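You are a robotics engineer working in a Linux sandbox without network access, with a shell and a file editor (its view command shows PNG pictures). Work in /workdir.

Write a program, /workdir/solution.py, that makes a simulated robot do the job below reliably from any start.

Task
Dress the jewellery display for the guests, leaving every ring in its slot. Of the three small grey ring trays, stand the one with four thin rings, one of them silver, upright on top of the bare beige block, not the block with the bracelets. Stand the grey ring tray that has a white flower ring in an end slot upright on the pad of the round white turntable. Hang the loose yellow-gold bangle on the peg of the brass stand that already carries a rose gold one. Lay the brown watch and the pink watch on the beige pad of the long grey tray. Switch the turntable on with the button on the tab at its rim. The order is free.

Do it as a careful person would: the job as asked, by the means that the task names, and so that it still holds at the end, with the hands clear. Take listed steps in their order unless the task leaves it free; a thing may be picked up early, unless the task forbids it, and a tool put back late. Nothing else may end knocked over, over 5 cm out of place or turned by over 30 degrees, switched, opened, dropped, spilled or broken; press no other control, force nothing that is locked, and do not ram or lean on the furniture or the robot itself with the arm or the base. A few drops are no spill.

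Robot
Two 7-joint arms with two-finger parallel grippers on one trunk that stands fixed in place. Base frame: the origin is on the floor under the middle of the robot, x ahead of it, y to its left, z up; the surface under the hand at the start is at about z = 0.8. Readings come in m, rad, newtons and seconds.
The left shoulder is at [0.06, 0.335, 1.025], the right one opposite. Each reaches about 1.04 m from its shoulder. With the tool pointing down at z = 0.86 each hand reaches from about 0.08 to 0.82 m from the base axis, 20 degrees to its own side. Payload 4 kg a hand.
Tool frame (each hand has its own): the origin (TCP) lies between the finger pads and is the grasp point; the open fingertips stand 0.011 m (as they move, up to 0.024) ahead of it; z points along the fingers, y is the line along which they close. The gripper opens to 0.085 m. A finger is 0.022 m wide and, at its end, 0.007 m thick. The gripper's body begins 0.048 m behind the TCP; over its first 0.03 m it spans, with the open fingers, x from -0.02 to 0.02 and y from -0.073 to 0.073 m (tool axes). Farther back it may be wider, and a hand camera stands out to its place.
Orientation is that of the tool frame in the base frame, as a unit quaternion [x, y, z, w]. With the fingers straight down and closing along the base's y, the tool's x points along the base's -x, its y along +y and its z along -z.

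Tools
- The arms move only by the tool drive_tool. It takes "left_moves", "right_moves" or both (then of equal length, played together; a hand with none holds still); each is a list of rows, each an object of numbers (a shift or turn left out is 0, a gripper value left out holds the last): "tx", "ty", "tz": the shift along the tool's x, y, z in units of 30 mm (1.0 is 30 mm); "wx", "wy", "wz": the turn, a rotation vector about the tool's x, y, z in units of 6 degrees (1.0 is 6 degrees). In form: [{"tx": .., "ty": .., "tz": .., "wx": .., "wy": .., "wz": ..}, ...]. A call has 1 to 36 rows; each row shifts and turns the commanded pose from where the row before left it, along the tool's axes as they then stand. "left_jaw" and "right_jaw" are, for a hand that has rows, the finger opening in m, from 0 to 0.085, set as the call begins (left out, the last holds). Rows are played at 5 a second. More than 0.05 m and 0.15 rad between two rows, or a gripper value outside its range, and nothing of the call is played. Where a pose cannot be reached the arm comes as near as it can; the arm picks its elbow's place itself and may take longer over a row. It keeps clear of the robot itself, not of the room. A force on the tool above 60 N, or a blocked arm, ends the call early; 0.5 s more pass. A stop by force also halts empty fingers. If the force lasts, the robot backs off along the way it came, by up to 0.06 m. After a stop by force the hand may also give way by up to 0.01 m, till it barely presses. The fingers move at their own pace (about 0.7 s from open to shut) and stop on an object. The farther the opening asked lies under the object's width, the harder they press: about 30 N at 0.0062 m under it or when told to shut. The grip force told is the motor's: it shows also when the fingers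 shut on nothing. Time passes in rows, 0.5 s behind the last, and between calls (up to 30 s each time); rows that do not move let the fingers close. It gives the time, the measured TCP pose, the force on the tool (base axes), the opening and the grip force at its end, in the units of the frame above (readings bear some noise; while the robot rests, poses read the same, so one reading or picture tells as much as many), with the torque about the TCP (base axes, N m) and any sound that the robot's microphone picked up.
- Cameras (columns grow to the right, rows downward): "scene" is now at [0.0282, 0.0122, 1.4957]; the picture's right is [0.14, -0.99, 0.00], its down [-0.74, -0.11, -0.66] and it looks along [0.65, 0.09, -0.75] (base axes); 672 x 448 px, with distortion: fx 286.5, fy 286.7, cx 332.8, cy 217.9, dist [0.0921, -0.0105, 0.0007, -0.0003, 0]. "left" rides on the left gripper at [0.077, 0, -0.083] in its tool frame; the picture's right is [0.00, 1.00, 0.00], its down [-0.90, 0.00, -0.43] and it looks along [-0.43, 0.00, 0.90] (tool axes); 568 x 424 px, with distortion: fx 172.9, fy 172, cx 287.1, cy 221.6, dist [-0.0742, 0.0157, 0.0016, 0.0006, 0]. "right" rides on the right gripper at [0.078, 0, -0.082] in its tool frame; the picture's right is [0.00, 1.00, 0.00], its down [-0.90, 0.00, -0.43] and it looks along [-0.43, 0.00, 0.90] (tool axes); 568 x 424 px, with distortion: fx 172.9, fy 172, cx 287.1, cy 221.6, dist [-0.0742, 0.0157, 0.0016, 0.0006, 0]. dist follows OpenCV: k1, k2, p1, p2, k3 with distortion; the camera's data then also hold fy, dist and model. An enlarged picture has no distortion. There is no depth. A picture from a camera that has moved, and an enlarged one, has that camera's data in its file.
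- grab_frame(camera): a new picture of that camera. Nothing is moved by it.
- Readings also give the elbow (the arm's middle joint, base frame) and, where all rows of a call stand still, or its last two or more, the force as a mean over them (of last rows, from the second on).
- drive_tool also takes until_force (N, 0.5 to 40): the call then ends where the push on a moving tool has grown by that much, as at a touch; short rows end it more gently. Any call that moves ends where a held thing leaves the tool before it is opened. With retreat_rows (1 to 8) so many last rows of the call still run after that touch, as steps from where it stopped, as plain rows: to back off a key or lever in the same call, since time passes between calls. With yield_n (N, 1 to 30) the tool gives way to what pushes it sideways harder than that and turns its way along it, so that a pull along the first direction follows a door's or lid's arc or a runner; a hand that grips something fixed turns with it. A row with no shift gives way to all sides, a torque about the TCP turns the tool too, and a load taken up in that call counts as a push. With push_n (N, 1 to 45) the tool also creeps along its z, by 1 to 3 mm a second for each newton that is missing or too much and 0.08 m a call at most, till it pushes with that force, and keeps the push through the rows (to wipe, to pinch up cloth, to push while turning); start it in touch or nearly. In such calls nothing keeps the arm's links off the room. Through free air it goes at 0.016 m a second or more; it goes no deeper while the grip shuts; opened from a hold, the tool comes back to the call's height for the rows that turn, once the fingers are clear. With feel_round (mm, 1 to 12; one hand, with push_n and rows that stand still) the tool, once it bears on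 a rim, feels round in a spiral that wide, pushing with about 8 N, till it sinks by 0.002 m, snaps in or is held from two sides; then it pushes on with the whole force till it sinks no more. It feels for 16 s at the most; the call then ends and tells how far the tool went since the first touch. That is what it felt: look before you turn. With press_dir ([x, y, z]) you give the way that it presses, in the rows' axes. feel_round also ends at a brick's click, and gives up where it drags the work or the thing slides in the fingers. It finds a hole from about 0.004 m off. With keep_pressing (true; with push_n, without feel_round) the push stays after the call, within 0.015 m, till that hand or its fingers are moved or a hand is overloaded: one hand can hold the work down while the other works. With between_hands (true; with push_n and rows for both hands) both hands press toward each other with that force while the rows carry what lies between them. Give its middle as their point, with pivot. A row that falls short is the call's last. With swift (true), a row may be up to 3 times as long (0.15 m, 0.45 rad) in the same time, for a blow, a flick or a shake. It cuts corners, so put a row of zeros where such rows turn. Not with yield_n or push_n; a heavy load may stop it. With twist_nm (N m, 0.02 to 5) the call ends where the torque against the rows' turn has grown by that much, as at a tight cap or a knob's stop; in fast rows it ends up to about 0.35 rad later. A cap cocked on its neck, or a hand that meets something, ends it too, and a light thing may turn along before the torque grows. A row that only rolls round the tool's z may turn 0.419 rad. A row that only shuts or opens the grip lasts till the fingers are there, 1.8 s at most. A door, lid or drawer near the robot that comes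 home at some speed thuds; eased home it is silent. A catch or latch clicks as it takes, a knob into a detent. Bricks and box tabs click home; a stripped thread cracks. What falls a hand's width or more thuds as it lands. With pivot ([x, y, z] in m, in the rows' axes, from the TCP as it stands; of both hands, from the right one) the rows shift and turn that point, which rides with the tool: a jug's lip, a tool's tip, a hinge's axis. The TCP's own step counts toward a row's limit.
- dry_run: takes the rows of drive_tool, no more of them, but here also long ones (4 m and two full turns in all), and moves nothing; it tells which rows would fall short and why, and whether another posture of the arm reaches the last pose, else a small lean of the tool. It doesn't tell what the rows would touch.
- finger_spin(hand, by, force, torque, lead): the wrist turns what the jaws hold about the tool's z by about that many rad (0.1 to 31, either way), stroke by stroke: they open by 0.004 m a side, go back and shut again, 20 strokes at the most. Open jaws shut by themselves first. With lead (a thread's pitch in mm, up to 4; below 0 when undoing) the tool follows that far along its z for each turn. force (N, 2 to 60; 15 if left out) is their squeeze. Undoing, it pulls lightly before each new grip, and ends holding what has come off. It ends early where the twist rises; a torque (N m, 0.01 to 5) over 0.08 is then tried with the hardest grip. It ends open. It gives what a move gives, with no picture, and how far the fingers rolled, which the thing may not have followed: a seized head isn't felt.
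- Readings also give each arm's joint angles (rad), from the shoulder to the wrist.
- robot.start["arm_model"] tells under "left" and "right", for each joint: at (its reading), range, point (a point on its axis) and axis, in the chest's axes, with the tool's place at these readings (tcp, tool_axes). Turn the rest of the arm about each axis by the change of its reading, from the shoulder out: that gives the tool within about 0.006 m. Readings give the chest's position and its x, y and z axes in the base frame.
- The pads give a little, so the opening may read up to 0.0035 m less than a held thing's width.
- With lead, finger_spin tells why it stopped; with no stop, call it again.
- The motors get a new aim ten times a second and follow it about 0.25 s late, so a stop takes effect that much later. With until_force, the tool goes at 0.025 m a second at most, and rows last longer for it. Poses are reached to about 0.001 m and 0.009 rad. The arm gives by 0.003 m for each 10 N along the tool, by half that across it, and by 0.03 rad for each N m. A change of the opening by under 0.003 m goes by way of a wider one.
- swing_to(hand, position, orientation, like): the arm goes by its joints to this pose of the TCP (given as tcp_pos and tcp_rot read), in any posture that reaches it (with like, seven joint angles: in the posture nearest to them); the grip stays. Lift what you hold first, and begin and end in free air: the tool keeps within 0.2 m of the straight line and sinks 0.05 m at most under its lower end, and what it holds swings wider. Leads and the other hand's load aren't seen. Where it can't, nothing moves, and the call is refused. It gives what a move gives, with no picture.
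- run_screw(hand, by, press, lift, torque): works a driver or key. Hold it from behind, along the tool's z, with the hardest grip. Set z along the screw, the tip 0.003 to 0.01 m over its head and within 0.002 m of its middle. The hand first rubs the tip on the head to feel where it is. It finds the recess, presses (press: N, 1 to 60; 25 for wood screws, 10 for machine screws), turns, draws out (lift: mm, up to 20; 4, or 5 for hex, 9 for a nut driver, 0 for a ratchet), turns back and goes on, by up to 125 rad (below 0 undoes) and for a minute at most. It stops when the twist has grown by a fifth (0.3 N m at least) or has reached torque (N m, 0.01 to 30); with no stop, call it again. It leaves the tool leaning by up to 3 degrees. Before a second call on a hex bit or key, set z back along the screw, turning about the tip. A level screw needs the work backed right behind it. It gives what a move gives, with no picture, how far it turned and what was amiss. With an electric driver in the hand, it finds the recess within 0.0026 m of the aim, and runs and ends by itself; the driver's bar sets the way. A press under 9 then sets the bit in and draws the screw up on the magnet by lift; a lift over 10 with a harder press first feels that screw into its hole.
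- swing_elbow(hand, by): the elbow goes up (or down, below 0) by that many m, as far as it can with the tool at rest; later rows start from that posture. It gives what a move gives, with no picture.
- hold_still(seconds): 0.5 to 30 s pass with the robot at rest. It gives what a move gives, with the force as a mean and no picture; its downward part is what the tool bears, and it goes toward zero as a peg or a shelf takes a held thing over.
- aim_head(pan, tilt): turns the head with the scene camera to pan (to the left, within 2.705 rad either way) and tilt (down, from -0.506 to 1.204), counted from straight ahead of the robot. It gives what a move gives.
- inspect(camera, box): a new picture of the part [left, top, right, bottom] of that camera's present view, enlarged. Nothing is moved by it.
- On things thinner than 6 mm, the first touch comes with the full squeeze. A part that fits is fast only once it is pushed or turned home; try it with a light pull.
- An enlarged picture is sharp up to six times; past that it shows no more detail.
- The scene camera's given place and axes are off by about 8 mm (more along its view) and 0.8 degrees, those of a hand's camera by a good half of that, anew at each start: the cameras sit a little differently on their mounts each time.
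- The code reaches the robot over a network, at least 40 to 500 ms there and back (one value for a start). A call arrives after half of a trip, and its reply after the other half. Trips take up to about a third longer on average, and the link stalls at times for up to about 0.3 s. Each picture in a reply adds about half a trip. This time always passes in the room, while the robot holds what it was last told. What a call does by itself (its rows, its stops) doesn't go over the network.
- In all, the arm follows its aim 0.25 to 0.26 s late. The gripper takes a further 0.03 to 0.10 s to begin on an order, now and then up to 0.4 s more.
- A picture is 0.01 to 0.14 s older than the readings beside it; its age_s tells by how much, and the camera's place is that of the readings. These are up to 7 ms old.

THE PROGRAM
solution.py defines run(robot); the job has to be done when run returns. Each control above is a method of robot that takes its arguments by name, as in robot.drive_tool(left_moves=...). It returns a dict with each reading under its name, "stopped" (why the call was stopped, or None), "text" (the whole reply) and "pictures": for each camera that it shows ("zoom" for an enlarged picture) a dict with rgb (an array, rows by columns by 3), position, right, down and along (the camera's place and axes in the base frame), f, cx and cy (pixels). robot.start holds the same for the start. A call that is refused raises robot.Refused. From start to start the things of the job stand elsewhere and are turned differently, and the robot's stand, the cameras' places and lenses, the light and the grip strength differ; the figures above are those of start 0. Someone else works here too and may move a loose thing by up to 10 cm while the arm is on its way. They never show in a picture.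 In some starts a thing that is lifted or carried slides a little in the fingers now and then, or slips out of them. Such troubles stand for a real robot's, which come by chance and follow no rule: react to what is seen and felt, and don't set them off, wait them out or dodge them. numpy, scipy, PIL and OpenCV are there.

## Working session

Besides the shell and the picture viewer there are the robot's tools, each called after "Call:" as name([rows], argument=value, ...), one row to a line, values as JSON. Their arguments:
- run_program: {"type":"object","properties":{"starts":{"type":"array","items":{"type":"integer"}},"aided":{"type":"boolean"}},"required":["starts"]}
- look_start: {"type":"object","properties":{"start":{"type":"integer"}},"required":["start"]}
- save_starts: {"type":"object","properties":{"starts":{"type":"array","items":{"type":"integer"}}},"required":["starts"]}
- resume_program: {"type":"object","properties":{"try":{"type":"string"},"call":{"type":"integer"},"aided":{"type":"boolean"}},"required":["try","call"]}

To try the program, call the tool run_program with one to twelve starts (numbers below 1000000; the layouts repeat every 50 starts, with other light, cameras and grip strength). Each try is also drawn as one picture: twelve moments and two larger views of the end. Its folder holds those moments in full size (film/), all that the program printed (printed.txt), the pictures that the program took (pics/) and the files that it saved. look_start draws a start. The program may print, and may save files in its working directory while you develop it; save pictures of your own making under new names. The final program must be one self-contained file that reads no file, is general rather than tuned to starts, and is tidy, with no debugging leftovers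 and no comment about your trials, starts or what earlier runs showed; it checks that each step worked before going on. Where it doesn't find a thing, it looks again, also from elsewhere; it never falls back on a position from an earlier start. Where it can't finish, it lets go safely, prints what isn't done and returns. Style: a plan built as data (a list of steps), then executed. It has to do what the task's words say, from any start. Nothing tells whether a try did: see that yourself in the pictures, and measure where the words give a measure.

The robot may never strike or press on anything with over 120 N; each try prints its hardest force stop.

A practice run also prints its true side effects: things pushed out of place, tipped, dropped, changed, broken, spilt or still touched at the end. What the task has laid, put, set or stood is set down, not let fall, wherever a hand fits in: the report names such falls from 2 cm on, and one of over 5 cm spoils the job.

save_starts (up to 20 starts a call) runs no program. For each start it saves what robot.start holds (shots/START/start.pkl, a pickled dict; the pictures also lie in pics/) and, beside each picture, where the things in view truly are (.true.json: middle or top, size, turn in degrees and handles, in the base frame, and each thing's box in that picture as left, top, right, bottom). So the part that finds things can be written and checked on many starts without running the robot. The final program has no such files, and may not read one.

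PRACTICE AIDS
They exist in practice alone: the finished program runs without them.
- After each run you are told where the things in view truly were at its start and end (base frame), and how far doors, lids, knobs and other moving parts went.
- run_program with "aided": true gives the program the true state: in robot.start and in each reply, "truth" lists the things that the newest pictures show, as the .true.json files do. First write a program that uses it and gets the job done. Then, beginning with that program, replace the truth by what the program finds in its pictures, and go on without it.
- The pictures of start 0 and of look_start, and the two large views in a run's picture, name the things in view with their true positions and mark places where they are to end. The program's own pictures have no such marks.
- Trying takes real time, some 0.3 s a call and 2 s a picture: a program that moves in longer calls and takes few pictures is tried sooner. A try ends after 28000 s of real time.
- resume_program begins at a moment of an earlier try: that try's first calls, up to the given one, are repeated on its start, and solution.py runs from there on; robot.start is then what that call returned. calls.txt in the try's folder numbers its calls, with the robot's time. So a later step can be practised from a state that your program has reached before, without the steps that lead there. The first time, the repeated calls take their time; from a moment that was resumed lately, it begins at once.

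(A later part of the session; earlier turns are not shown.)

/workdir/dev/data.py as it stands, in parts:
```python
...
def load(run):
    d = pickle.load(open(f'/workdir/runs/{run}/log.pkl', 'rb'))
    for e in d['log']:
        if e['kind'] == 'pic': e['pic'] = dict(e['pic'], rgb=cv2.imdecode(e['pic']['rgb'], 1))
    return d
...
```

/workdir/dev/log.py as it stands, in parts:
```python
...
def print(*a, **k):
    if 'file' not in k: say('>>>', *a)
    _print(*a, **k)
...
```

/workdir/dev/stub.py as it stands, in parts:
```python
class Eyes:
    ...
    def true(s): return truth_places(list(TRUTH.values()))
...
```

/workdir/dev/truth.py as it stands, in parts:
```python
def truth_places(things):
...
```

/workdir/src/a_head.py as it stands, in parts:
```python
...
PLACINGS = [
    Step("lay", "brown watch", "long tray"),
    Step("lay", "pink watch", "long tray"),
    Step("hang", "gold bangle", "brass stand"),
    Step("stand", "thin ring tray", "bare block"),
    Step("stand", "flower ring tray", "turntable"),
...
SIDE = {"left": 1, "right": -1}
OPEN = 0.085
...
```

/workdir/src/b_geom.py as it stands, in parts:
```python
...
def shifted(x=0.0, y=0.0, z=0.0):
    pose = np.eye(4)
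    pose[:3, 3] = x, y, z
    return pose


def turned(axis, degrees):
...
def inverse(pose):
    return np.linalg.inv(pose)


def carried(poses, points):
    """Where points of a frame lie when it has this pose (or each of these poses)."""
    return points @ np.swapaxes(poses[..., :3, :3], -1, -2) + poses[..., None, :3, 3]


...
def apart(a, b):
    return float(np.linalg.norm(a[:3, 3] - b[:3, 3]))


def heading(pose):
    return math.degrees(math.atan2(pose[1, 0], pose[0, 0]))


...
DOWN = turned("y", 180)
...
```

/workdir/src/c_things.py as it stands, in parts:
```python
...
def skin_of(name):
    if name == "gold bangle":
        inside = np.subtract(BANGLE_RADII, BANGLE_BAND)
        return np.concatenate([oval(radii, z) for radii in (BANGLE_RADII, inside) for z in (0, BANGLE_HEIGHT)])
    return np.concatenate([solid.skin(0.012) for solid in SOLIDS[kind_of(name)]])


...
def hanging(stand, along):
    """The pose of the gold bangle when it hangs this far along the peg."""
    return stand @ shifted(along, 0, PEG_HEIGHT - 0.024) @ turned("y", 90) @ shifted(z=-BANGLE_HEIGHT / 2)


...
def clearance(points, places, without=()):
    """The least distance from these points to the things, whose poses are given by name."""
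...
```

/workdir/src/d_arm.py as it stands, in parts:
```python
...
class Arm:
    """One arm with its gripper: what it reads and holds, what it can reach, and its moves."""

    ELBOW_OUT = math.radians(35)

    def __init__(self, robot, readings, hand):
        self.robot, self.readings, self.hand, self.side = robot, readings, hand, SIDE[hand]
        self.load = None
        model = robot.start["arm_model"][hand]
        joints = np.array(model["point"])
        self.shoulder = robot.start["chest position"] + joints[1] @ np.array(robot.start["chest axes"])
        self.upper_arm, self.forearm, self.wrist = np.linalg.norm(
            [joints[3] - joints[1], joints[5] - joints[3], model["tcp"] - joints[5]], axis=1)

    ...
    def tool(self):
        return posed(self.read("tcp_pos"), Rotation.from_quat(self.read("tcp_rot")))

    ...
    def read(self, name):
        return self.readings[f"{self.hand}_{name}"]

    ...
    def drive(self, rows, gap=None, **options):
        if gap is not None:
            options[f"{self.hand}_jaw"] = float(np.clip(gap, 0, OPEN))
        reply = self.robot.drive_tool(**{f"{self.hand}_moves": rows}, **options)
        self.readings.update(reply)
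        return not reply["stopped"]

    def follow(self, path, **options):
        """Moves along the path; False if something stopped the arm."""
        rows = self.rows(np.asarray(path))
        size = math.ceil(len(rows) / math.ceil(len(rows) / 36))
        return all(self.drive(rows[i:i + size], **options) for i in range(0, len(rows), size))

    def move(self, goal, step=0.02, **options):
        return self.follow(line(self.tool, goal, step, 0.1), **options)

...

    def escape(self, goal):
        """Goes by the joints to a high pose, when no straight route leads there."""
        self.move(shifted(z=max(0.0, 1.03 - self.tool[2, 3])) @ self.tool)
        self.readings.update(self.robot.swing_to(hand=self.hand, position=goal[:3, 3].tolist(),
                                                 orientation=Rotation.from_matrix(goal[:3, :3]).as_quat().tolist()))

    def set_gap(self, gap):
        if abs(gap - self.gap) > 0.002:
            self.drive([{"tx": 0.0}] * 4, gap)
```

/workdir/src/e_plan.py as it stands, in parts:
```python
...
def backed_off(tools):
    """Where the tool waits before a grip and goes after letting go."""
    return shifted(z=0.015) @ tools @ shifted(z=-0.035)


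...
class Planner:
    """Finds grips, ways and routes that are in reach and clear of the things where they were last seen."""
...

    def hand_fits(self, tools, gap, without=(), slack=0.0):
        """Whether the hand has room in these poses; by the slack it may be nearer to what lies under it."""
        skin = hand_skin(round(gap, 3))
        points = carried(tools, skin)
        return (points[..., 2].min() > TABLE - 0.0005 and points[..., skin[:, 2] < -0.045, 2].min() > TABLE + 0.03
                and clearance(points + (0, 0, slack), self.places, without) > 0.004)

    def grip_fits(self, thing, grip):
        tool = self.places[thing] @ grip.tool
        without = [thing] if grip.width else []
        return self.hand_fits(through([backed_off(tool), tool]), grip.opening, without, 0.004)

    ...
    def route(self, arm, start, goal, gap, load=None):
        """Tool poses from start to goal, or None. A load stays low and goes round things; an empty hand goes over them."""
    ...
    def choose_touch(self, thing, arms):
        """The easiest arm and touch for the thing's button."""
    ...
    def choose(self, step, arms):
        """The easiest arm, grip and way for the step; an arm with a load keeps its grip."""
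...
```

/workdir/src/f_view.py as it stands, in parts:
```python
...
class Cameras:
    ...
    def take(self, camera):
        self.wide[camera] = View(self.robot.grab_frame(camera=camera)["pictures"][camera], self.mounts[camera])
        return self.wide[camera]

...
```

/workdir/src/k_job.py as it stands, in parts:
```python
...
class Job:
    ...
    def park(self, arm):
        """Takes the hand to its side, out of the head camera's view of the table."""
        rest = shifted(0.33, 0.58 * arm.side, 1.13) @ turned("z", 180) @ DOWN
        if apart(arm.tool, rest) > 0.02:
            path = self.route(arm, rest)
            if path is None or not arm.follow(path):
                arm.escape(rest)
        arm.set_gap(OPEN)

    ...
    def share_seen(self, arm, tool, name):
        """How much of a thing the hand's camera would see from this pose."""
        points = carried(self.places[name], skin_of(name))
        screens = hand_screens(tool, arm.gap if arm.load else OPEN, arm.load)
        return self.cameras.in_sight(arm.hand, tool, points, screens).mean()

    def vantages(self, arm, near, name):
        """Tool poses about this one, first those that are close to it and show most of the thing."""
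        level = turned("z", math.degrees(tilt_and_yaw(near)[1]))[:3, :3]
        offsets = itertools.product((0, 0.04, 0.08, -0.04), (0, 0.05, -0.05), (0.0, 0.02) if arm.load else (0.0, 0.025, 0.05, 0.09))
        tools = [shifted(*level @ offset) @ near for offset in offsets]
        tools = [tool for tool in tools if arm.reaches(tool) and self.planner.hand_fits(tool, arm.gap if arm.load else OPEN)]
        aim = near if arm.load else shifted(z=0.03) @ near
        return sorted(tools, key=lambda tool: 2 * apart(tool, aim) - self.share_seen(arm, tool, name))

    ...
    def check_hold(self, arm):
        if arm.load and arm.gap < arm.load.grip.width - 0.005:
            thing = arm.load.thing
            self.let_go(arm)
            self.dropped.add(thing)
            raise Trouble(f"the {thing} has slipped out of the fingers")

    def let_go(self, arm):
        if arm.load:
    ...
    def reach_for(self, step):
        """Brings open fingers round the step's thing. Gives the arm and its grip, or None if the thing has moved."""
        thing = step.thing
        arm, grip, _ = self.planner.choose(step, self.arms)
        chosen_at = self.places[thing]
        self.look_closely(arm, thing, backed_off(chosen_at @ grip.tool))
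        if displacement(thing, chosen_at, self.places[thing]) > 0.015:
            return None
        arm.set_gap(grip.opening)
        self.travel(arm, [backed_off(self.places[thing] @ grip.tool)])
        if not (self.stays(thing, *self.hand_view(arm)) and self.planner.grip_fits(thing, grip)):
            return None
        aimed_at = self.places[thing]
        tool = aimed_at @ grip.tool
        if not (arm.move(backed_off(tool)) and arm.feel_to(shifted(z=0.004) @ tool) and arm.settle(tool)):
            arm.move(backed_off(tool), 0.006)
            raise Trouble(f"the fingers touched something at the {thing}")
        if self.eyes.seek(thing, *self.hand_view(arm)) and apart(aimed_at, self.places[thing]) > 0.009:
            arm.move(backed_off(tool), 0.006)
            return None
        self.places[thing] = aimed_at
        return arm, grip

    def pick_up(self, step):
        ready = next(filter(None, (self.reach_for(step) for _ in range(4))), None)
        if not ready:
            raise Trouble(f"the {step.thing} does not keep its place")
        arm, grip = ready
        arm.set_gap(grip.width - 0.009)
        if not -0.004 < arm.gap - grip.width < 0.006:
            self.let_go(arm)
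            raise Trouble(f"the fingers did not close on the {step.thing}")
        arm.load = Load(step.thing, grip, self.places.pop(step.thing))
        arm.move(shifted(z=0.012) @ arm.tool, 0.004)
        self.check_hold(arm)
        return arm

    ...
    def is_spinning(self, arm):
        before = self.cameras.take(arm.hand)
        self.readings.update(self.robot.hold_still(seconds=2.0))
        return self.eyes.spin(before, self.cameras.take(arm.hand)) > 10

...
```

Call:
resume_program(try="009_start7", call=184, aided=true)

```text
start 7: the program ran to its end; ended at 430 s after 27 calls; force stops 0; side effects: none; picture: runs/014_start7/film.png
truly, at the start (base frame, m): knot ring tray middle [0.713, -0.004, 0.811], turned -152.0 degrees; small block top top [0.4, -0.042, 0.852], turned 47.0 degrees; shell ring tray middle [0.841, -0.042, 0.811], turned 130.0 degrees; turntable pad top [0.432, -0.235, 0.834], turned -24.0 degrees; gold bangle middle [0.403, -0.476, 0.803], turned 46.0 degrees; bangle stand peg top [0.557, -0.542, 0.952], turned -158.0 degrees; brown watch middle [0.517, 0.381, 0.805], turned -40.0 degrees; watch tray pad top [0.863, 0.224, 0.832], turned -90.0 degrees; pink watch middle [0.349, 0.275, 0.805], turned -98.0 degrees; turntable switch middle [0.399, -0.309, 0.816], slid to -0.0 (shut 0.0, open 0.002); turntable plate middle [0.432, -0.235, 0.831], turned to 0.0 degrees (shut 0.0, open 360.0); display turntable middle [0.427, -0.246, 0.813], turned -24.0 degrees; small display block middle [0.4, -0.042, 0.826], turned 44.0 degrees; round rose gold bangle middle [0.568, -0.57, 0.922], turned -158.0 degrees; frosted rose bangle middle [0.687, -0.182, 0.817], turned -87.0 degrees; wreath ring tray middle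 [0.595, -0.075, 0.811], turned -91.0 degrees
truly, at the end (base frame, m): knot ring tray middle [0.713, -0.004, 0.811], turned -152.0 degrees; small block top top [0.4, -0.042, 0.852], turned 47.0 degrees; shell ring tray middle [0.841, -0.042, 0.811], turned 130.0 degrees; turntable pad top [0.432, -0.235, 0.834], turned -24.0 degrees; gold bangle middle [0.403, -0.476, 0.803], turned 46.0 degrees; bangle stand peg top [0.557, -0.542, 0.952], turned -158.0 degrees; brown watch middle [0.892, 0.223, 0.837], turned 90.0 degrees; watch tray pad top [0.863, 0.224, 0.832], turned -90.0 degrees; pink watch middle [0.741, 0.285, 0.806], turned 84.0 degrees; turntable switch middle [0.399, -0.309, 0.816], slid to -0.0 (shut 0.0, open 0.002); bracelet display block middle [0.668, 0.168, 0.827], turned -90.0 degrees; grey watch tray middle [0.863, 0.224, 0.818], turned -90.0 degrees; white ring dish middle [0.86, 0.46, 0.809], turned -90.0 degrees; wide silver cuff middle [0.965, 0.459, 0.807], turned -70.0 degrees; satin table runner middle [0.758, -0.005, 0.8]; cleaning basket middle [0.78, 0.585, 0.824], turned -90.0 degrees
truly, parts that move: turntable switch slides from 0 (shut) to 2 (open) mm: -0 at the start, -0 to -0 on the way, -0 at the end; turntable plate turns from 0 (shut) to 360 (open) degrees: 0 at the start, 0 to 0 on the way, 0 at the end; scale tare key slides from 0 (shut) to 2 (open) mm: -0 at the start, -0 to -0 on the way, -0 at the end; terminal clear key slides from 0 (shut) to 2 (open) mm: -0 at the start, -0 to -0 on the way, -0 at the end; cleaning drawer slides from 0 (shut) to 280 (open) mm: 0 at the start, 0 to 0 on the way, 0 at the end; pink ring box lid turns from 0 (shut) to 100 (open) degrees: -0 at the start, -0 to -0 on the way, -0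 at the end; packing drawer slides from 0 (shut) to 280 (open) mm: 0 at the start, 0 to 0 on the way, 0 at the end
over [0.7645 0.2434 0.8853] [0.4, 0.1, 0.3] [0.769, 0.256, 0.806] 78.0 180
touch [0.7657 0.2452 0.8323] [-0.4, -0.9, 2.6] [0.769, 0.255, 0.806] 78.0 180
dragged 2.0 [0.7556 0.2599 0.8323] [-0.1, 0.2, 0.5] [0.761, 0.268, 0.806] 78.0 180
up [0.7555 0.2603 0.8395] [0.7, 0.9, 0.4] [0.761, 0.268, 0.806] 78.0 180
touch [0.7612 0.2668 0.8325] [-0.3, 0.4, 0.6] [0.761, 0.268, 0.806] 78.0 180
dragged 4.0 [0.7523 0.2809 0.8324] [-0.2, -0.5, 3.5] [0.752, 0.282, 0.805] 78.0 180
up [0.7508 0.2817 0.8376] [0.1, -0.6, 1.2] [0.752, 0.281, 0.806] 78.0 180
touch [0.7525 0.2807 0.8328] [-0.4, -0.1, 1.6] [0.752, 0.281, 0.806] 78.0 180
dragged 8.0 [0.7394 0.2852 0.8324] [1.3, -0.6, 7.5] [0.741, 0.285, 0.805] 83.0 180
up [0.7379 0.2858 0.8349] [-0.5, 0.3, 1.2] [0.741, 0.285, 0.806] 84.0 180
```

```bash
cd /workdir && cat > dev/ed.py <<'E'
def sub(f, a, b):
    f = '/workdir/src/' + f; s = open(f).read(); assert s.count(a) == 1, (f, a, s.count(a)); open(f, 'w').write(s.replace(a, b))
E
cd dev && python3 - <<'E'
from ed import sub
sub('d_arm.py', '''    ELBOW_OUT = math.radians(35)
''', '''    ELBOW_OUT = math.radians(35)
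    EASY_JOINTS = [-1.1, 0.2, -0.5, 1.4, 0.1, 1.6, 0.6]
''')
sub('d_arm.py', '''        self.load = None
''', '''        self.load = None
        self.rest = shifted(0.33, 0.58 * self.side, 1.13) @ turned("z", 180) @ DOWN
''')
sub('d_arm.py', '''    def escape(self, goal):
        """Goes by the joints to a high pose, when no straight route leads there."""
        self.move(shifted(z=max(0.0, 1.03 - self.tool[2, 3])) @ self.tool)
        self.readings.update(self.robot.swing_to(hand=self.hand, position=goal[:3, 3].tolist(),
                                                 orientation=Rotation.from_matrix(goal[:3, :3]).as_quat().tolist()))
''', '''    def unwind(self):
        """Swings to the pose of rest, unless the arm is already there in the posture that all planning counts on."""
        if apart(self.tool, self.rest) > 0.02 or np.abs(np.subtract(self.read("joint angles"), self.EASY_JOINTS)).max() > 1.5:
            self.move(shifted(z=max(0.0, 1.03 - self.tool[2, 3])) @ self.tool)
            self.readings.update(self.robot.swing_to(
                hand=self.hand, position=self.rest[:3, 3].tolist(), like=self.EASY_JOINTS,
                orientation=Rotation.from_matrix(self.rest[:3, :3]).as_quat().tolist()))
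''')
sub('d_arm.py', '''            self.drive([{"tx": 0.0}] * 4, gap)
''', '''            self.drive([{"tx": 0.0}] * 4, gap)

    def squeeze(self, width):
        """Closes the fingers in small steps, since a snap would jolt the rings in a tray."""
        for gap in width + 0.004 - 0.0032 * np.arange(5):
            self.drive([{"tx": 0.0}] * 2, gap)
''')
sub('k_job.py', '''        rest = shifted(0.33, 0.58 * arm.side, 1.13) @ turned("z", 180) @ DOWN
        if apart(arm.tool, rest) > 0.02:
            path = self.route(arm, rest)
            if path is None or not arm.follow(path):
                arm.escape(rest)
''', '''        path = self.route(arm, arm.rest) if apart(arm.tool, arm.rest) > 0.02 else None
        if path is not None:
            arm.follow(path)
        arm.unwind()
''')
sub('k_job.py', "arm.set_gap(grip.width - 0.009)", "arm.squeeze(grip.width)")
sub('k_job.py', "self.cameras.take(arm.hand)) > 10", "self.cameras.take(arm.hand)) > 4.5")
sub('k_job.py', '''(0.0, 0.02) if arm.load else (0.0, 0.025, 0.05, 0.09))''', '''(0.0,) if arm.load else (0.0, 0.025, 0.05, 0.09))''')
sub('k_job.py', '''        aim = near if arm.load else shifted(z=0.03) @ near
        return sorted(tools, key=lambda tool: 2 * apart(tool, aim) - self.share_seen(arm, tool, name))''',
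'''        aim, weight = (near, 8) if arm.load else (shifted(z=0.03) @ near, 2)
        return sorted(tools, key=lambda tool: weight * apart(tool, aim) - self.share_seen(arm, tool, name))''')
sub('k_job.py', '''            thing = arm.load.thing
            self.let_go(arm)
            self.dropped.add(thing)
''', '''            thing = arm.load.thing
            height = (arm.tool @ inverse(arm.load.grip.tool))[2, 3]
            self.let_go(arm)
            if height - self.places[thing][2, 3] > 0.04:
                self.dropped.add(thing)
''')
sub('e_plan.py', '''    def hand_fits(self, tools, gap, without=(), slack=0.0):''', '''    def hand_fits(self, tools, gap, without=(), slack=0.0, room=0.004):''')
sub('e_plan.py', '''self.places, without) > 0.004)

    def grip_fits(self, thing, grip):''', '''self.places, without) > room)

    def grip_fits(self, thing, grip, room=0.004):''')
sub('e_plan.py', "grip.opening, without, 0.004)", "grip.opening, without, 0.004, room)")
sub('k_job.py', "self.planner.grip_fits(thing, grip)):", "self.planner.grip_fits(thing, grip, 0.0015)):")
E
sed -i 's/a or a == .time.}/a or a == "time" or "joint a" in a}/' log.py; grep -n "joint a" log.py | cut -c1-60
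cat > stress.py <<'E'
"""stress.py seed count: the planner on shuffled layouts."""
from vt import *
import json,types,time
rng=np.random.default_rng(int(sys.argv[1])); L=[]
for s in range(20):
    things=sum((json.load(open(f'/workdir/shots/{s}/pics/000_{c}.true.json'))['things'] for c in ('scene','left','right')),[])
    P=truth_places(things)
    if 'bracelet block' not in P: P['bracelet block']=shifted(P['long tray'][0,3]-0.195,P['long tray'][1,3]-0.056,0.801)@turned('z',90)
    b=P['bracelet block'][:2,3]
    for n,o in (('third ring tray',(-0.073,-0.243,0)),('plinth',(0.03,-0.37,90)),('green ring tray',(0.247,-0.155,90)),('pink ring tray',(0.247,-0.26,90))):
        P.setdefault(n,shifted(b[0]+o[0],b[1]+o[1],0.801)@turned('z',o[2]))
    L.append(P)
MOV=['turntable','bare block','brass stand','gold bangle','thin ring tray','flower ring tray','brown watch','pink watch']
if sys.argv[2]=='gaps':
    for n in MOV:
        print(n,np.round(sorted(clearance(carried(P[n],skin_of(n)),P,[n]) for P in L)[:6],3),np.round([f([P[n][:2,3] for P in L],0) for f in (np.min,np.max)],2).tolist())
    sys.exit()
st=pickle.load(open('/workdir/shots/0/start.pkl','rb')); rb=types.SimpleNamespace(start=st); arms=[Arm(rb,dict(st),h) for h in SIDE]
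only=sys.argv[3] if len(sys.argv)>3 else ''
for k in range(int(sys.argv[2])):
    P={n:p for n,p in L[rng.integers(20)].items() if n not in MOV}
    for n in MOV:
        for _ in range(300):
            q=L[rng.integers(20)][n]; p=shifted(*q[:2,3]+rng.normal(0,0.03,2),q[2,3])@turned('z',heading(q)+rng.normal(0,25) if n=='turntable' else rng.uniform(0,360))
            pts=carried(p,skin_of(n))
            if pts[:,0].min()>0.2 and pts[:,0].max()<0.93 and clearance(pts,P)>0.015 and min(clearance(carried(o,skin_of(m)),{n:p}) for m,o in P.items())>0.015: break
        P[n]=p
    pl=Planner(P); out=[]
    for step in PLACINGS:
        if only not in step.thing: continue
        t0=time.time()
        try:
            arm,g,w=pl.choose(step,arms); pk=P[step.thing]@g.tool
            out.append(f'{step.thing[:5]} {g.cost+w.cost:.0f} {time.time()-t0:.0f}s'+(' NOAPPROACH' if pl.route(arm,arm.rest,backed_off(pk),OPEN) is None else ''))
            P[step.thing]=w.poses[-1] if step.action!='hang' else hanging(P['brass stand'],0.025)
        except Trouble:
            pickle.dump(dict(P),open(f'/tmp/none_{sys.argv[1]}_{k}_{step.thing[:4]}.pkl','wb'))
            out.append(f"{step.thing[:5]} NONE {time.time()-t0:.0f}s {np.round(P[step.thing][:2,3],2)} {heading(P[step.thing]):.0f} -> {np.round(P[step.target][:2,3],2)} {heading(P[step.target]):.0f}")
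    if not only:
        try:
            arm,g=pl.choose_touch('turntable',arms); out.append('btn'+(' NOAPPROACH' if pl.route(arm,arm.rest,backed_off(P['turntable']@g.tool),OPEN) is None else ''))
        except Trouble: out.append('btn NONE')
    print(k,' | '.join(out),flush=True)
E
export OMP_NUM_THREADS=1 OPENBLAS_NUM_THREADS=1; python3 stress.py 0 gaps; (timeout 560 python3 stress.py 1 40 > /tmp/s1.txt &  timeout 560 python3 stress.py 2 40 > /tmp/s2.txt; wait); wc -l /tmp/s[12].txt; grep -hE "NO" /tmp/s[12].txt
```

```text
30:                LOG.append(dict(kind='pic', camera=k.get(
turntable [0.019 0.021 0.045 0.045 0.05  0.05 ] [[0.28, -0.24], [0.52, -0.03]]
bare block [0.033 0.037 0.039 0.042 0.047 0.05 ] [[0.26, -0.14], [0.5, 0.17]]
  2 /tmp/s1.txt
  2 /tmp/s2.txt
  4 totalTraceback (most recent call last):
  File "/workdir/dev/stress.py", line 16, in <module>
    print(n,np.round(sorted(clearance(carried(P[n],skin_of(n)),P,[n]) for P in L)[:6],3),np.round([f([P[n][:2,3] for P in L],0) for f in (np.min,np.max)],2).tolist())
                     ~~~~~~^^^^^^^^^^^^^^^^^^^^^^^^^^^^^^^^^^^^^^^^^^^^^^^^^^^^^^
  File "/workdir/dev/stress.py", line 16, in <genexpr>
    print(n,np.round(sorted(clearance(carried(P[n],skin_of(n)),P,[n]) for P in L)[:6],3),np.round([f([P[n][:2,3] for P in L],0) for f in (np.min,np.max)],2).tolist())
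                                              ~^^^
KeyError: 'brass stand'
Traceback (most recent call last):
  File "/workdir/dev/stress.py", line 24, in <module>
    q=L[rng.integers(20)][n]; p=shifted(*q[:2,3]+rng.normal(0,0.03,2),q[2,3])@turned('z',heading(q)+rng.normal(0,25) if n=='turntable' else rng.uniform(0,360))
      ~~~~~~~~~~~~~~~~~~~^^^
KeyError: 'brass stand'
Traceback (most recent call last):
  File "/workdir/dev/stress.py", line 24, in <module>
    q=L[rng.integers(20)][n]; p=shifted(*q[:2,3]+rng.normal(0,0.03,2),q[2,3])@turned('z',heading(q)+rng.normal(0,25) if n=='turntable' else rng.uniform(0,360))
      ~~~~~~~~~~~~~~~~~~~^^^
KeyError: 'brass stand'
```

```bash
cd /workdir; ls; wc -l src/*.py; ls dev runs
```

```text
__pycache__
dev
old
pics
runs
shots
solution.py
src
start0
view
   43 src/a_head.py
  150 src/b_geom.py
   77 src/c_things.py
  119 src/d_arm.py
  312 src/e_plan.py
  131 src/f_view.py
  191 src/g_edges.py
  236 src/h_eyes.py
  308 src/k_job.py
 1567 total
dev:
base0.py
base1.py
build.sh
data.py
ed.py
kin0.py
lib0.py
log.py
mont.py
n0.py
n1.py
n2.py
n3.py
n4.py
n5.py
rect.py
resume.py
stress.py
stub.py
t10.py
t11.py
t12.py
t13.py
t14.py
t15.py
t15b.py
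t2.py
t3.py
t4.py
t5.py
t6.py
t7.py
t8.py
t9.py
test_plan.py
tr.sh
truemount.py
truth.py
vt.py
x_drag.py
x_rings.py

runs:
002_start4
003_start4
004_start4
005_start0
005_start4
006_start1
006_start2
006_start63
006_start7
007_start1
007_start10
007_start11
007_start12
007_start14
007_start15
007_start16
007_start3
007_start5
007_start6
007_start8
007_start9
008_start0
008_start1
008_start6
008_start8
009_start2
009_start3
009_start4
009_start5
009_start56
009_start58
009_start7
009_start9
010_start4
011_start4
012_start4
013_start4
014_start7
```

```bash
cd /workdir; cat src/a_head.py src/b_geom.py src/c_things.py
```

```text
"""Dresses the jewellery display: two ring trays, a bangle, two watches and the turntable's switch.

Poses are 4 x 4 matrices in the base frame. A thing's own frame lies in the middle of its
footprint, with z up and x along its long side (toward the tab or the peg's tip, if it has one).
"""
import contextlib
import functools
import itertools
import math
from collections import namedtuple

import cv2
import numpy as np
from scipy import fft, ndimage, optimize, sparse
from scipy.sparse.csgraph import dijkstra
from scipy.spatial.transform import Rotation

Step = namedtuple("Step", "action thing target", defaults=[None])

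PREPARATIONS = [
    Step("survey", "table"),
    Step("tell apart", "grey ring trays"),
]
PLACINGS = [
    Step("lay", "brown watch", "long tray"),
    Step("lay", "pink watch", "long tray"),
    Step("hang", "gold bangle", "brass stand"),
    Step("stand", "thin ring tray", "bare block"),
    Step("stand", "flower ring tray", "turntable"),
]
# A placing that is seen to be done is skipped, so their second round only mends what is amiss.
PLAN = [*PREPARATIONS, *PLACINGS, *PLACINGS, Step("switch on", "turntable"), Step("clear", "hands")]

ATTEMPTS = 7
TABLE = 0.8005
SIDE = {"left": 1, "right": -1}
OPEN = 0.085


class Trouble(Exception):
    """Something did not go as it should."""


# ---------------------------------------------------------------------------------- geometry

def shifted(x=0.0, y=0.0, z=0.0):
    pose = np.eye(4)
    pose[:3, 3] = x, y, z
    return pose


def turned(axis, degrees):
    pose = np.eye(4)
    i, j = {"x": (1, 2), "y": (2, 0), "z": (0, 1)}[axis]
    pose[i, i] = pose[j, j] = math.cos(math.radians(degrees))
    pose[j, i] = math.sin(math.radians(degrees))
    pose[i, j] = -pose[j, i]
    return pose


def posed(position, rotation):
    """A pose, or one for each of several positions and rotations."""
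    pose = np.tile(np.eye(4), (*np.shape(position)[:-1], 1, 1))
    pose[..., :3, :3], pose[..., :3, 3] = rotation.as_matrix(), position
    return pose


def inverse(pose):
    return np.linalg.inv(pose)


def carried(poses, points):
    """Where points of a frame lie when it has this pose (or each of these poses)."""
    return points @ np.swapaxes(poses[..., :3, :3], -1, -2) + poses[..., None, :3, 3]


def unit(vectors):
    return vectors / (np.linalg.norm(vectors, axis=-1, keepdims=True) + 1e-12)


def apart(a, b):
    return float(np.linalg.norm(a[:3, 3] - b[:3, 3]))


def heading(pose):
    return math.degrees(math.atan2(pose[1, 0], pose[0, 0]))


def wrapped(degrees, period=360):
    return (degrees + period / 2) % period - period / 2


def disc(radius):
    return np.hypot(*np.mgrid[-radius:radius + 1, -radius:radius + 1]) < radius + 0.5


DOWN = turned("y", 180)


def tilt_and_yaw(tool):
    """A tool's orientation as a yaw about the vertical, followed by a tilt (a rotation vector)."""
    tilt = unit(np.cross([0, 0, -1], tool[:3, 2])) * math.acos(np.clip(-tool[2, 2], -1, 1))
    return tilt, math.radians(heading(posed((0, 0, 0), Rotation.from_rotvec(-tilt)) @ tool @ DOWN))


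def line(start, goal, step=0.04, turn=0.13):
    """Tool poses on the straight way from start (left out) to goal."""
    (tilt0, yaw0), (tilt1, yaw1) = tilt_and_yaw(start), tilt_and_yaw(goal)
    spin = wrapped(yaw1 - yaw0, 2 * math.pi)
    count = math.ceil(max(apart(start, goal) / step, (abs(spin) + np.linalg.norm(tilt1 - tilt0)) / turn, 1))
    share = np.arange(1, count + 1)[:, None] / count
    return posed(start[:3, 3] + share * (goal[:3, 3] - start[:3, 3]),
                 Rotation.from_rotvec(tilt0 + share * (tilt1 - tilt0))
                 * Rotation.from_rotvec((yaw0 + share * spin) * [0, 0, 1])) @ DOWN


def through(poses, step=0.015, turn=0.13):
    return np.concatenate([poses[:1], *(line(a, b, step, turn) for a, b in zip(poses, poses[1:]))])


def paced(path, step, turn=0.12):
    """The fewest of a fine path's poses (its first left out) that lie at most this far apart."""
    pieces = inverse(path[:-1]) @ path[1:]
    efforts = np.maximum(np.linalg.norm(pieces[:, :3, 3], axis=1) / step,
                         Rotation.from_matrix(pieces[:, :3, :3]).magnitude() / turn)
    kept, total = [], 0.0
    for pose, effort in zip(path, efforts):
        if total + effort > 1:
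            kept.append(pose)
            total = 0.0
        total += effort
    return np.array([*kept, path[-1]])


class Solid(namedtuple("Solid", "length width top bottom x y rounding", defaults=(0, 0, 0, 0))):
    """An upright box with rounded corners, in the frame of the thing that it is part of."""

    def distance(self, points):
        side = np.abs(points[..., :2] - (self.x, self.y)) - (self.length / 2, self.width / 2) + self.rounding
        side = np.linalg.norm(np.maximum(side, 0), axis=-1) + np.minimum(side.max(-1), 0) - self.rounding
        rise = np.maximum(points[..., 2] - self.top, self.bottom - points[..., 2])
        return np.hypot(np.maximum(side, 0), np.maximum(rise, 0)) + np.minimum(np.maximum(side, rise), 0)

    def hides(self, eye, points, margin):
        """Which of the points it hides from the eye, when it is grown by the margin."""
        middle = np.array([self.x, self.y, (self.top + self.bottom) / 2])
        half = np.array([self.length, self.width, self.top - self.bottom]) / 2 + margin
        rays = points - eye + 1e-12
        a, b = (middle - half - eye) / rays, (middle + half - eye) / rays
        enter, leave = np.minimum(a, b).max(1), np.maximum(a, b).min(1)
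        return (enter < leave) & (enter > 0) & (enter < 1)

    def skin(self, spacing):
        """Points on the surface."""
        spans = ((self.x - self.length / 2, self.length), (self.y - self.width / 2, self.width),
                 (self.bottom, self.top - self.bottom))
        axes = [np.linspace(low, low + size, math.ceil(size / spacing) + 1) for low, size in spans]
        points = np.stack(np.meshgrid(*axes), -1).reshape(-1, 3)
        if self.rounding:
            core = np.array([self.length, self.width]) / 2 - self.rounding
            nearest = np.clip(points[:, :2], (self.x, self.y) - core, (self.x, self.y) + core)
            outward = points[:, :2] - nearest
            points[:, :2] = nearest + unit(outward) * np.minimum(np.linalg.norm(outward, axis=1), self.rounding)[:, None]
        return points[self.distance(points) > -1e-4]


def cylinder(diameter, top, bottom=0.0, x=0.0):
    return Solid(diameter, diameter, top, bottom, x, 0.0, diameter / 2)


def fingertip(gap):
    """How far the fingertips stand ahead of the TCP; they swing forward as they close."""
    return math.sqrt(0.0567 ** 2 - (gap / 2 - 0.0055) ** 2) - 0.0322


def gripper_solids(gap):
    """The fingers and the palm, in the tool frame."""
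    tip = fingertip(gap)
    layers = [(0.022, 0.008, 0.0, 0.018), (0.024, 0.015, 0.018, 0.030),
              (0.027, 0.022, 0.030, 0.042), (0.039, 0.032, 0.042, 0.060)]
    return [Solid(width, thick, tip - near, tip - far, 0, side * (gap + thick) / 2)
            for width, thick, near, far in layers for side in (1, -1)] + [Solid(0.04, 0.122 + 0.28 * gap, -0.048, -0.095)]


@functools.lru_cache(64)
def hand_skin(gap):
    """Points on the gripper, its body, its camera and the wrist, in the tool frame."""
    return np.concatenate([solid.skin(0.01) for solid in gripper_solids(gap)]
                          + [Solid(0.076, 0.09, -0.078, -0.14, 0, 0, 0.03).skin(0.015),
                             Solid(0.06, 0.095, -0.075, -0.145, 0.065).skin(0.015),
                             cylinder(0.1, -0.14, -0.36).skin(0.03)])


# ------------------------------------------------------------------------ the things' shapes

PEG_HEIGHT, PEG_TIP, PEG_RADIUS, POST, ROSE_BANGLE = 0.148, 0.06, 0.004, -0.03, -0.012
BANGLE_RADII, BANGLE_HEIGHT, BANGLE_BAND = (0.0325, 0.0275), 0.006, 0.003
BUTTON = (0.0806, 0.0, 0.017)
TOP = {"bare block": 0.052, "turntable": 0.034, "long tray": 0.031}

SOLIDS = {
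    "ring tray": [Solid(0.098, 0.045, 0.021), Solid(0.078, 0.022, 0.032, 0.021)],
    "watch": [cylinder(0.04, 0.0105), Solid(0.235, 0.02, 0.006)],
    "gold bangle": [Solid(0.065, 0.055, BANGLE_HEIGHT, rounding=0.027)],
    "bare block": [Solid(0.075, 0.075, TOP["bare block"])],
    "bracelet block": [Solid(0.1, 0.097, 0.055)],
    "plinth": [Solid(0.13, 0.092, 0.021)],
    "long tray": [Solid(0.28, 0.122, TOP["long tray"]),
                  Solid(0.018, 0.122, 0.034, x=0.131), Solid(0.018, 0.122, 0.034, x=-0.131)],
    "turntable": [cylinder(0.136, TOP["turntable"]), Solid(0.03, 0.03, BUTTON[2], x=0.077)],
    "brass stand": [cylinder(0.1, 0.008), cylinder(0.01, 0.155, x=POST),
                    Solid(PEG_TIP - POST, 2 * PEG_RADIUS, PEG_HEIGHT + PEG_RADIUS, PEG_HEIGHT - PEG_RADIUS,
                          (PEG_TIP + POST) / 2),
                    Solid(0.006, 0.036, 0.155, 0.089, ROSE_BANGLE), Solid(0.006, 0.063, 0.144, 0.1, ROSE_BANGLE)],
}


def kind_of(name):
    return next(kind for kind in SOLIDS if kind in name)


def oval(radii, z, count=48):
    angles = np.arange(count) * 2 * math.pi / count
    return np.stack([radii[0] * np.cos(angles), radii[1] * np.sin(angles), np.full(count, z)], 1)


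@functools.lru_cache(None)
def skin_of(name):
    if name == "gold bangle":
        inside = np.subtract(BANGLE_RADII, BANGLE_BAND)
        return np.concatenate([oval(radii, z) for radii in (BANGLE_RADII, inside) for z in (0, BANGLE_HEIGHT)])
    return np.concatenate([solid.skin(0.012) for solid in SOLIDS[kind_of(name)]])


def displacement(name, before, after):
    """How far the part of a thing that moves most lies apart in two poses."""
    return np.linalg.norm(carried(before, skin_of(name)) - carried(after, skin_of(name)), axis=1).max()


def hanging(stand, along):
    """The pose of the gold bangle when it hangs this far along the peg."""
    return stand @ shifted(along, 0, PEG_HEIGHT - 0.024) @ turned("y", 90) @ shifted(z=-BANGLE_HEIGHT / 2)


def is_placed(step, places):
    """Whether the step's thing is where the step is to leave it."""
    pose = inverse(places[step.target]) @ places[step.thing]
    x, y, z = pose[:3, 3]
    if step.action == "hang":
        return POST < x < PEG_TIP and abs(y) < 0.015 and abs(z - PEG_HEIGHT + 0.024) < 0.015
    if step.action == "lay":
        within = (np.abs(carried(pose, skin_of(step.thing))[:, :2]) < (0.13, 0.064)).all()
    else:
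        within = math.hypot(x, y) < 0.014
    return within and abs(z - TOP[step.target]) < 0.005


def clearance(points, places, without=()):
    """The least distance from these points to the things, whose poses are given by name."""
    points = points.reshape(-1, 3)
    points = points[points[:, 2] < TABLE + 0.21]
    least = 0.05
    for name, place in places.items():
        near = points[np.abs(points[:, :2] - place[:2, 3]).max(1) < 0.2]
        if name not in without and len(near):
            near = carried(inverse(place), near)
            least = min(least, *(solid.distance(near).min() for solid in SOLIDS[kind_of(name)]))
    return least
```

```bash
cd /workdir; cat src/d_arm.py
```

```text
# ---------------------------------------------------------------------------------- the arms

class Arm:
    """One arm with its gripper: what it reads and holds, what it can reach, and its moves."""

    ELBOW_OUT = math.radians(35)
    EASY_JOINTS = [-1.1, 0.2, -0.5, 1.4, 0.1, 1.6, 0.6]

    def __init__(self, robot, readings, hand):
        self.robot, self.readings, self.hand, self.side = robot, readings, hand, SIDE[hand]
        self.load = None
        self.rest = shifted(0.33, 0.58 * self.side, 1.13) @ turned("z", 180) @ DOWN
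        model = robot.start["arm_model"][hand]
        joints = np.array(model["point"])
        self.shoulder = robot.start["chest position"] + joints[1] @ np.array(robot.start["chest axes"])
        self.upper_arm, self.forearm, self.wrist = np.linalg.norm(
            [joints[3] - joints[1], joints[5] - joints[3], model["tcp"] - joints[5]], axis=1)

    @property
    def tool(self):
        return posed(self.read("tcp_pos"), Rotation.from_quat(self.read("tcp_rot")))

    @property
    def gap(self):
        return self.read("finger_gap")

    def read(self, name):
        return self.readings[f"{self.hand}_{name}"]

    def posture(self, tools):
        """With the elbow up and a little out: the stretch, the wrist's bend and the wrist's roll."""
        fingers = tools[..., :3, 2]
        reach = tools[..., :3, 3] - self.wrist * fingers - self.shoulder
        stretch = np.linalg.norm(reach, axis=-1, keepdims=True)
        ahead = reach / stretch
        left = unit(np.cross([0, 0, 1], ahead))
        bulge = math.cos(self.ELBOW_OUT) * np.cross(ahead, left) + self.side * math.sin(self.ELBOW_OUT) * left
        along = (stretch ** 2 + self.upper_arm ** 2 - self.forearm ** 2) / (2 * stretch)
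        elbow = along * ahead + np.sqrt(np.maximum(self.upper_arm ** 2 - along ** 2, 0)) * bulge
        forearm = unit(reach - elbow)
        hinge = np.cross(forearm, fingers)
        roll = np.arctan2((hinge * tools[..., :3, 0]).sum(-1), -(hinge * tools[..., :3, 1]).sum(-1))
        return stretch[..., 0], np.arccos(np.clip((forearm * fingers).sum(-1), -1, 1)), -self.side * roll

    def reaches(self, tools, reserve=1.0):
        stretch, bend, roll = self.posture(tools)
        return ((0.26 + 0.01 * reserve < stretch) & (stretch < self.upper_arm + self.forearm - 0.004 - 0.005 * reserve)
                & (0.3 + 0.05 * reserve < bend) & (bend < 2.02 - 0.04 * reserve) & (np.abs(roll) < 3.0 - 0.05 * reserve))

    def can_follow(self, path):
        """Whether every pose is in reach and the wrist's roll stays off its stop between them."""
        return bool(self.reaches(path, 0).all() and (np.abs(np.diff(self.posture(path)[2])) < 1).all())

    def awkwardness(self, tools):
        """A cost for tool poses that lean, tilt their closing line or strain the arm."""
        stretch, bend, roll = self.posture(tools)
        lean = np.degrees(np.arccos(np.clip(-tools[..., 2, 2], -1, 1)))
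        return (0.5 * lean + 2 * np.maximum(lean - 45, 0) + 40 * np.abs(tools[..., 2, 1])
                + 600 * np.maximum(stretch - 0.68, 0) + 40 * np.maximum(np.abs(roll) - 2.2, 0)
                + 80 * np.maximum(0.7 - bend, 0) + 40 * stretch + 300 * np.maximum(-self.side * tools[..., 1, 3] - 0.1, 0))

    def rows(self, path):
        steps = inverse(np.concatenate([[self.tool], path[:-1]])) @ path
        numbers = np.hstack([steps[:, :3, 3] / 0.03, Rotation.from_matrix(steps[:, :3, :3]).as_rotvec(degrees=True) / 6])
        return [dict(zip(("tx", "ty", "tz", "wx", "wy", "wz"), row)) for row in numbers.tolist()]

    def rehearse(self, path):
        """Whether the robot itself finds the path in reach from where the tool is."""
        few = path[np.unique(np.linspace(0, len(path) - 1, 36).round().astype(int))]
        try:
            return "fall short" not in self.robot.dry_run(**{f"{self.hand}_moves": self.rows(few)})["text"]
        except self.robot.Refused:
            return False

    def drive(self, rows, gap=None, **options):
        if gap is not None:
            options[f"{self.hand}_jaw"] = float(np.clip(gap, 0, OPEN))
        reply = self.robot.drive_tool(**{f"{self.hand}_moves": rows}, **options)
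        self.readings.update(reply)
        return not reply["stopped"]

    def follow(self, path, **options):
        """Moves along the path; False if something stopped the arm."""
        rows = self.rows(np.asarray(path))
        size = math.ceil(len(rows) / math.ceil(len(rows) / 36))
        return all(self.drive(rows[i:i + size], **options) for i in range(0, len(rows), size))

    def move(self, goal, step=0.02, **options):
        return self.follow(line(self.tool, goal, step, 0.1), **options)

    def feel_to(self, goal, step=0.004, force=3.0):
        """Moves slowly; False if it touched something on the way."""
        return self.move(goal, step, until_force=force)

    def settle(self, goal):
        """Creeps to a pose close by and takes out what error is left; False if it touched something."""
        free = self.feel_to(goal, 0.0012, 2.0)
        if free and apart(self.tool, goal) > 0.0009:
            free = self.feel_to(goal, 0.0007, 2.0)
        return free

    def unwind(self):
        """Swings to the pose of rest, unless the arm is already there in the posture that all planning counts on."""
        if apart(self.tool, self.rest) > 0.02 or np.abs(np.subtract(self.read("joint angles"), self.EASY_JOINTS)).max() > 1.5:
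            self.move(shifted(z=max(0.0, 1.03 - self.tool[2, 3])) @ self.tool)
            self.readings.update(self.robot.swing_to(
                hand=self.hand, position=self.rest[:3, 3].tolist(), like=self.EASY_JOINTS,
                orientation=Rotation.from_matrix(self.rest[:3, :3]).as_quat().tolist()))

    def set_gap(self, gap):
        if abs(gap - self.gap) > 0.002:
            self.drive([{"tx": 0.0}] * 4, gap)

    def squeeze(self, width):
        """Closes the fingers in small steps, since a snap would jolt the rings in a tray."""
        for gap in width + 0.004 - 0.0032 * np.arange(5):
            self.drive([{"tx": 0.0}] * 2, gap)
```

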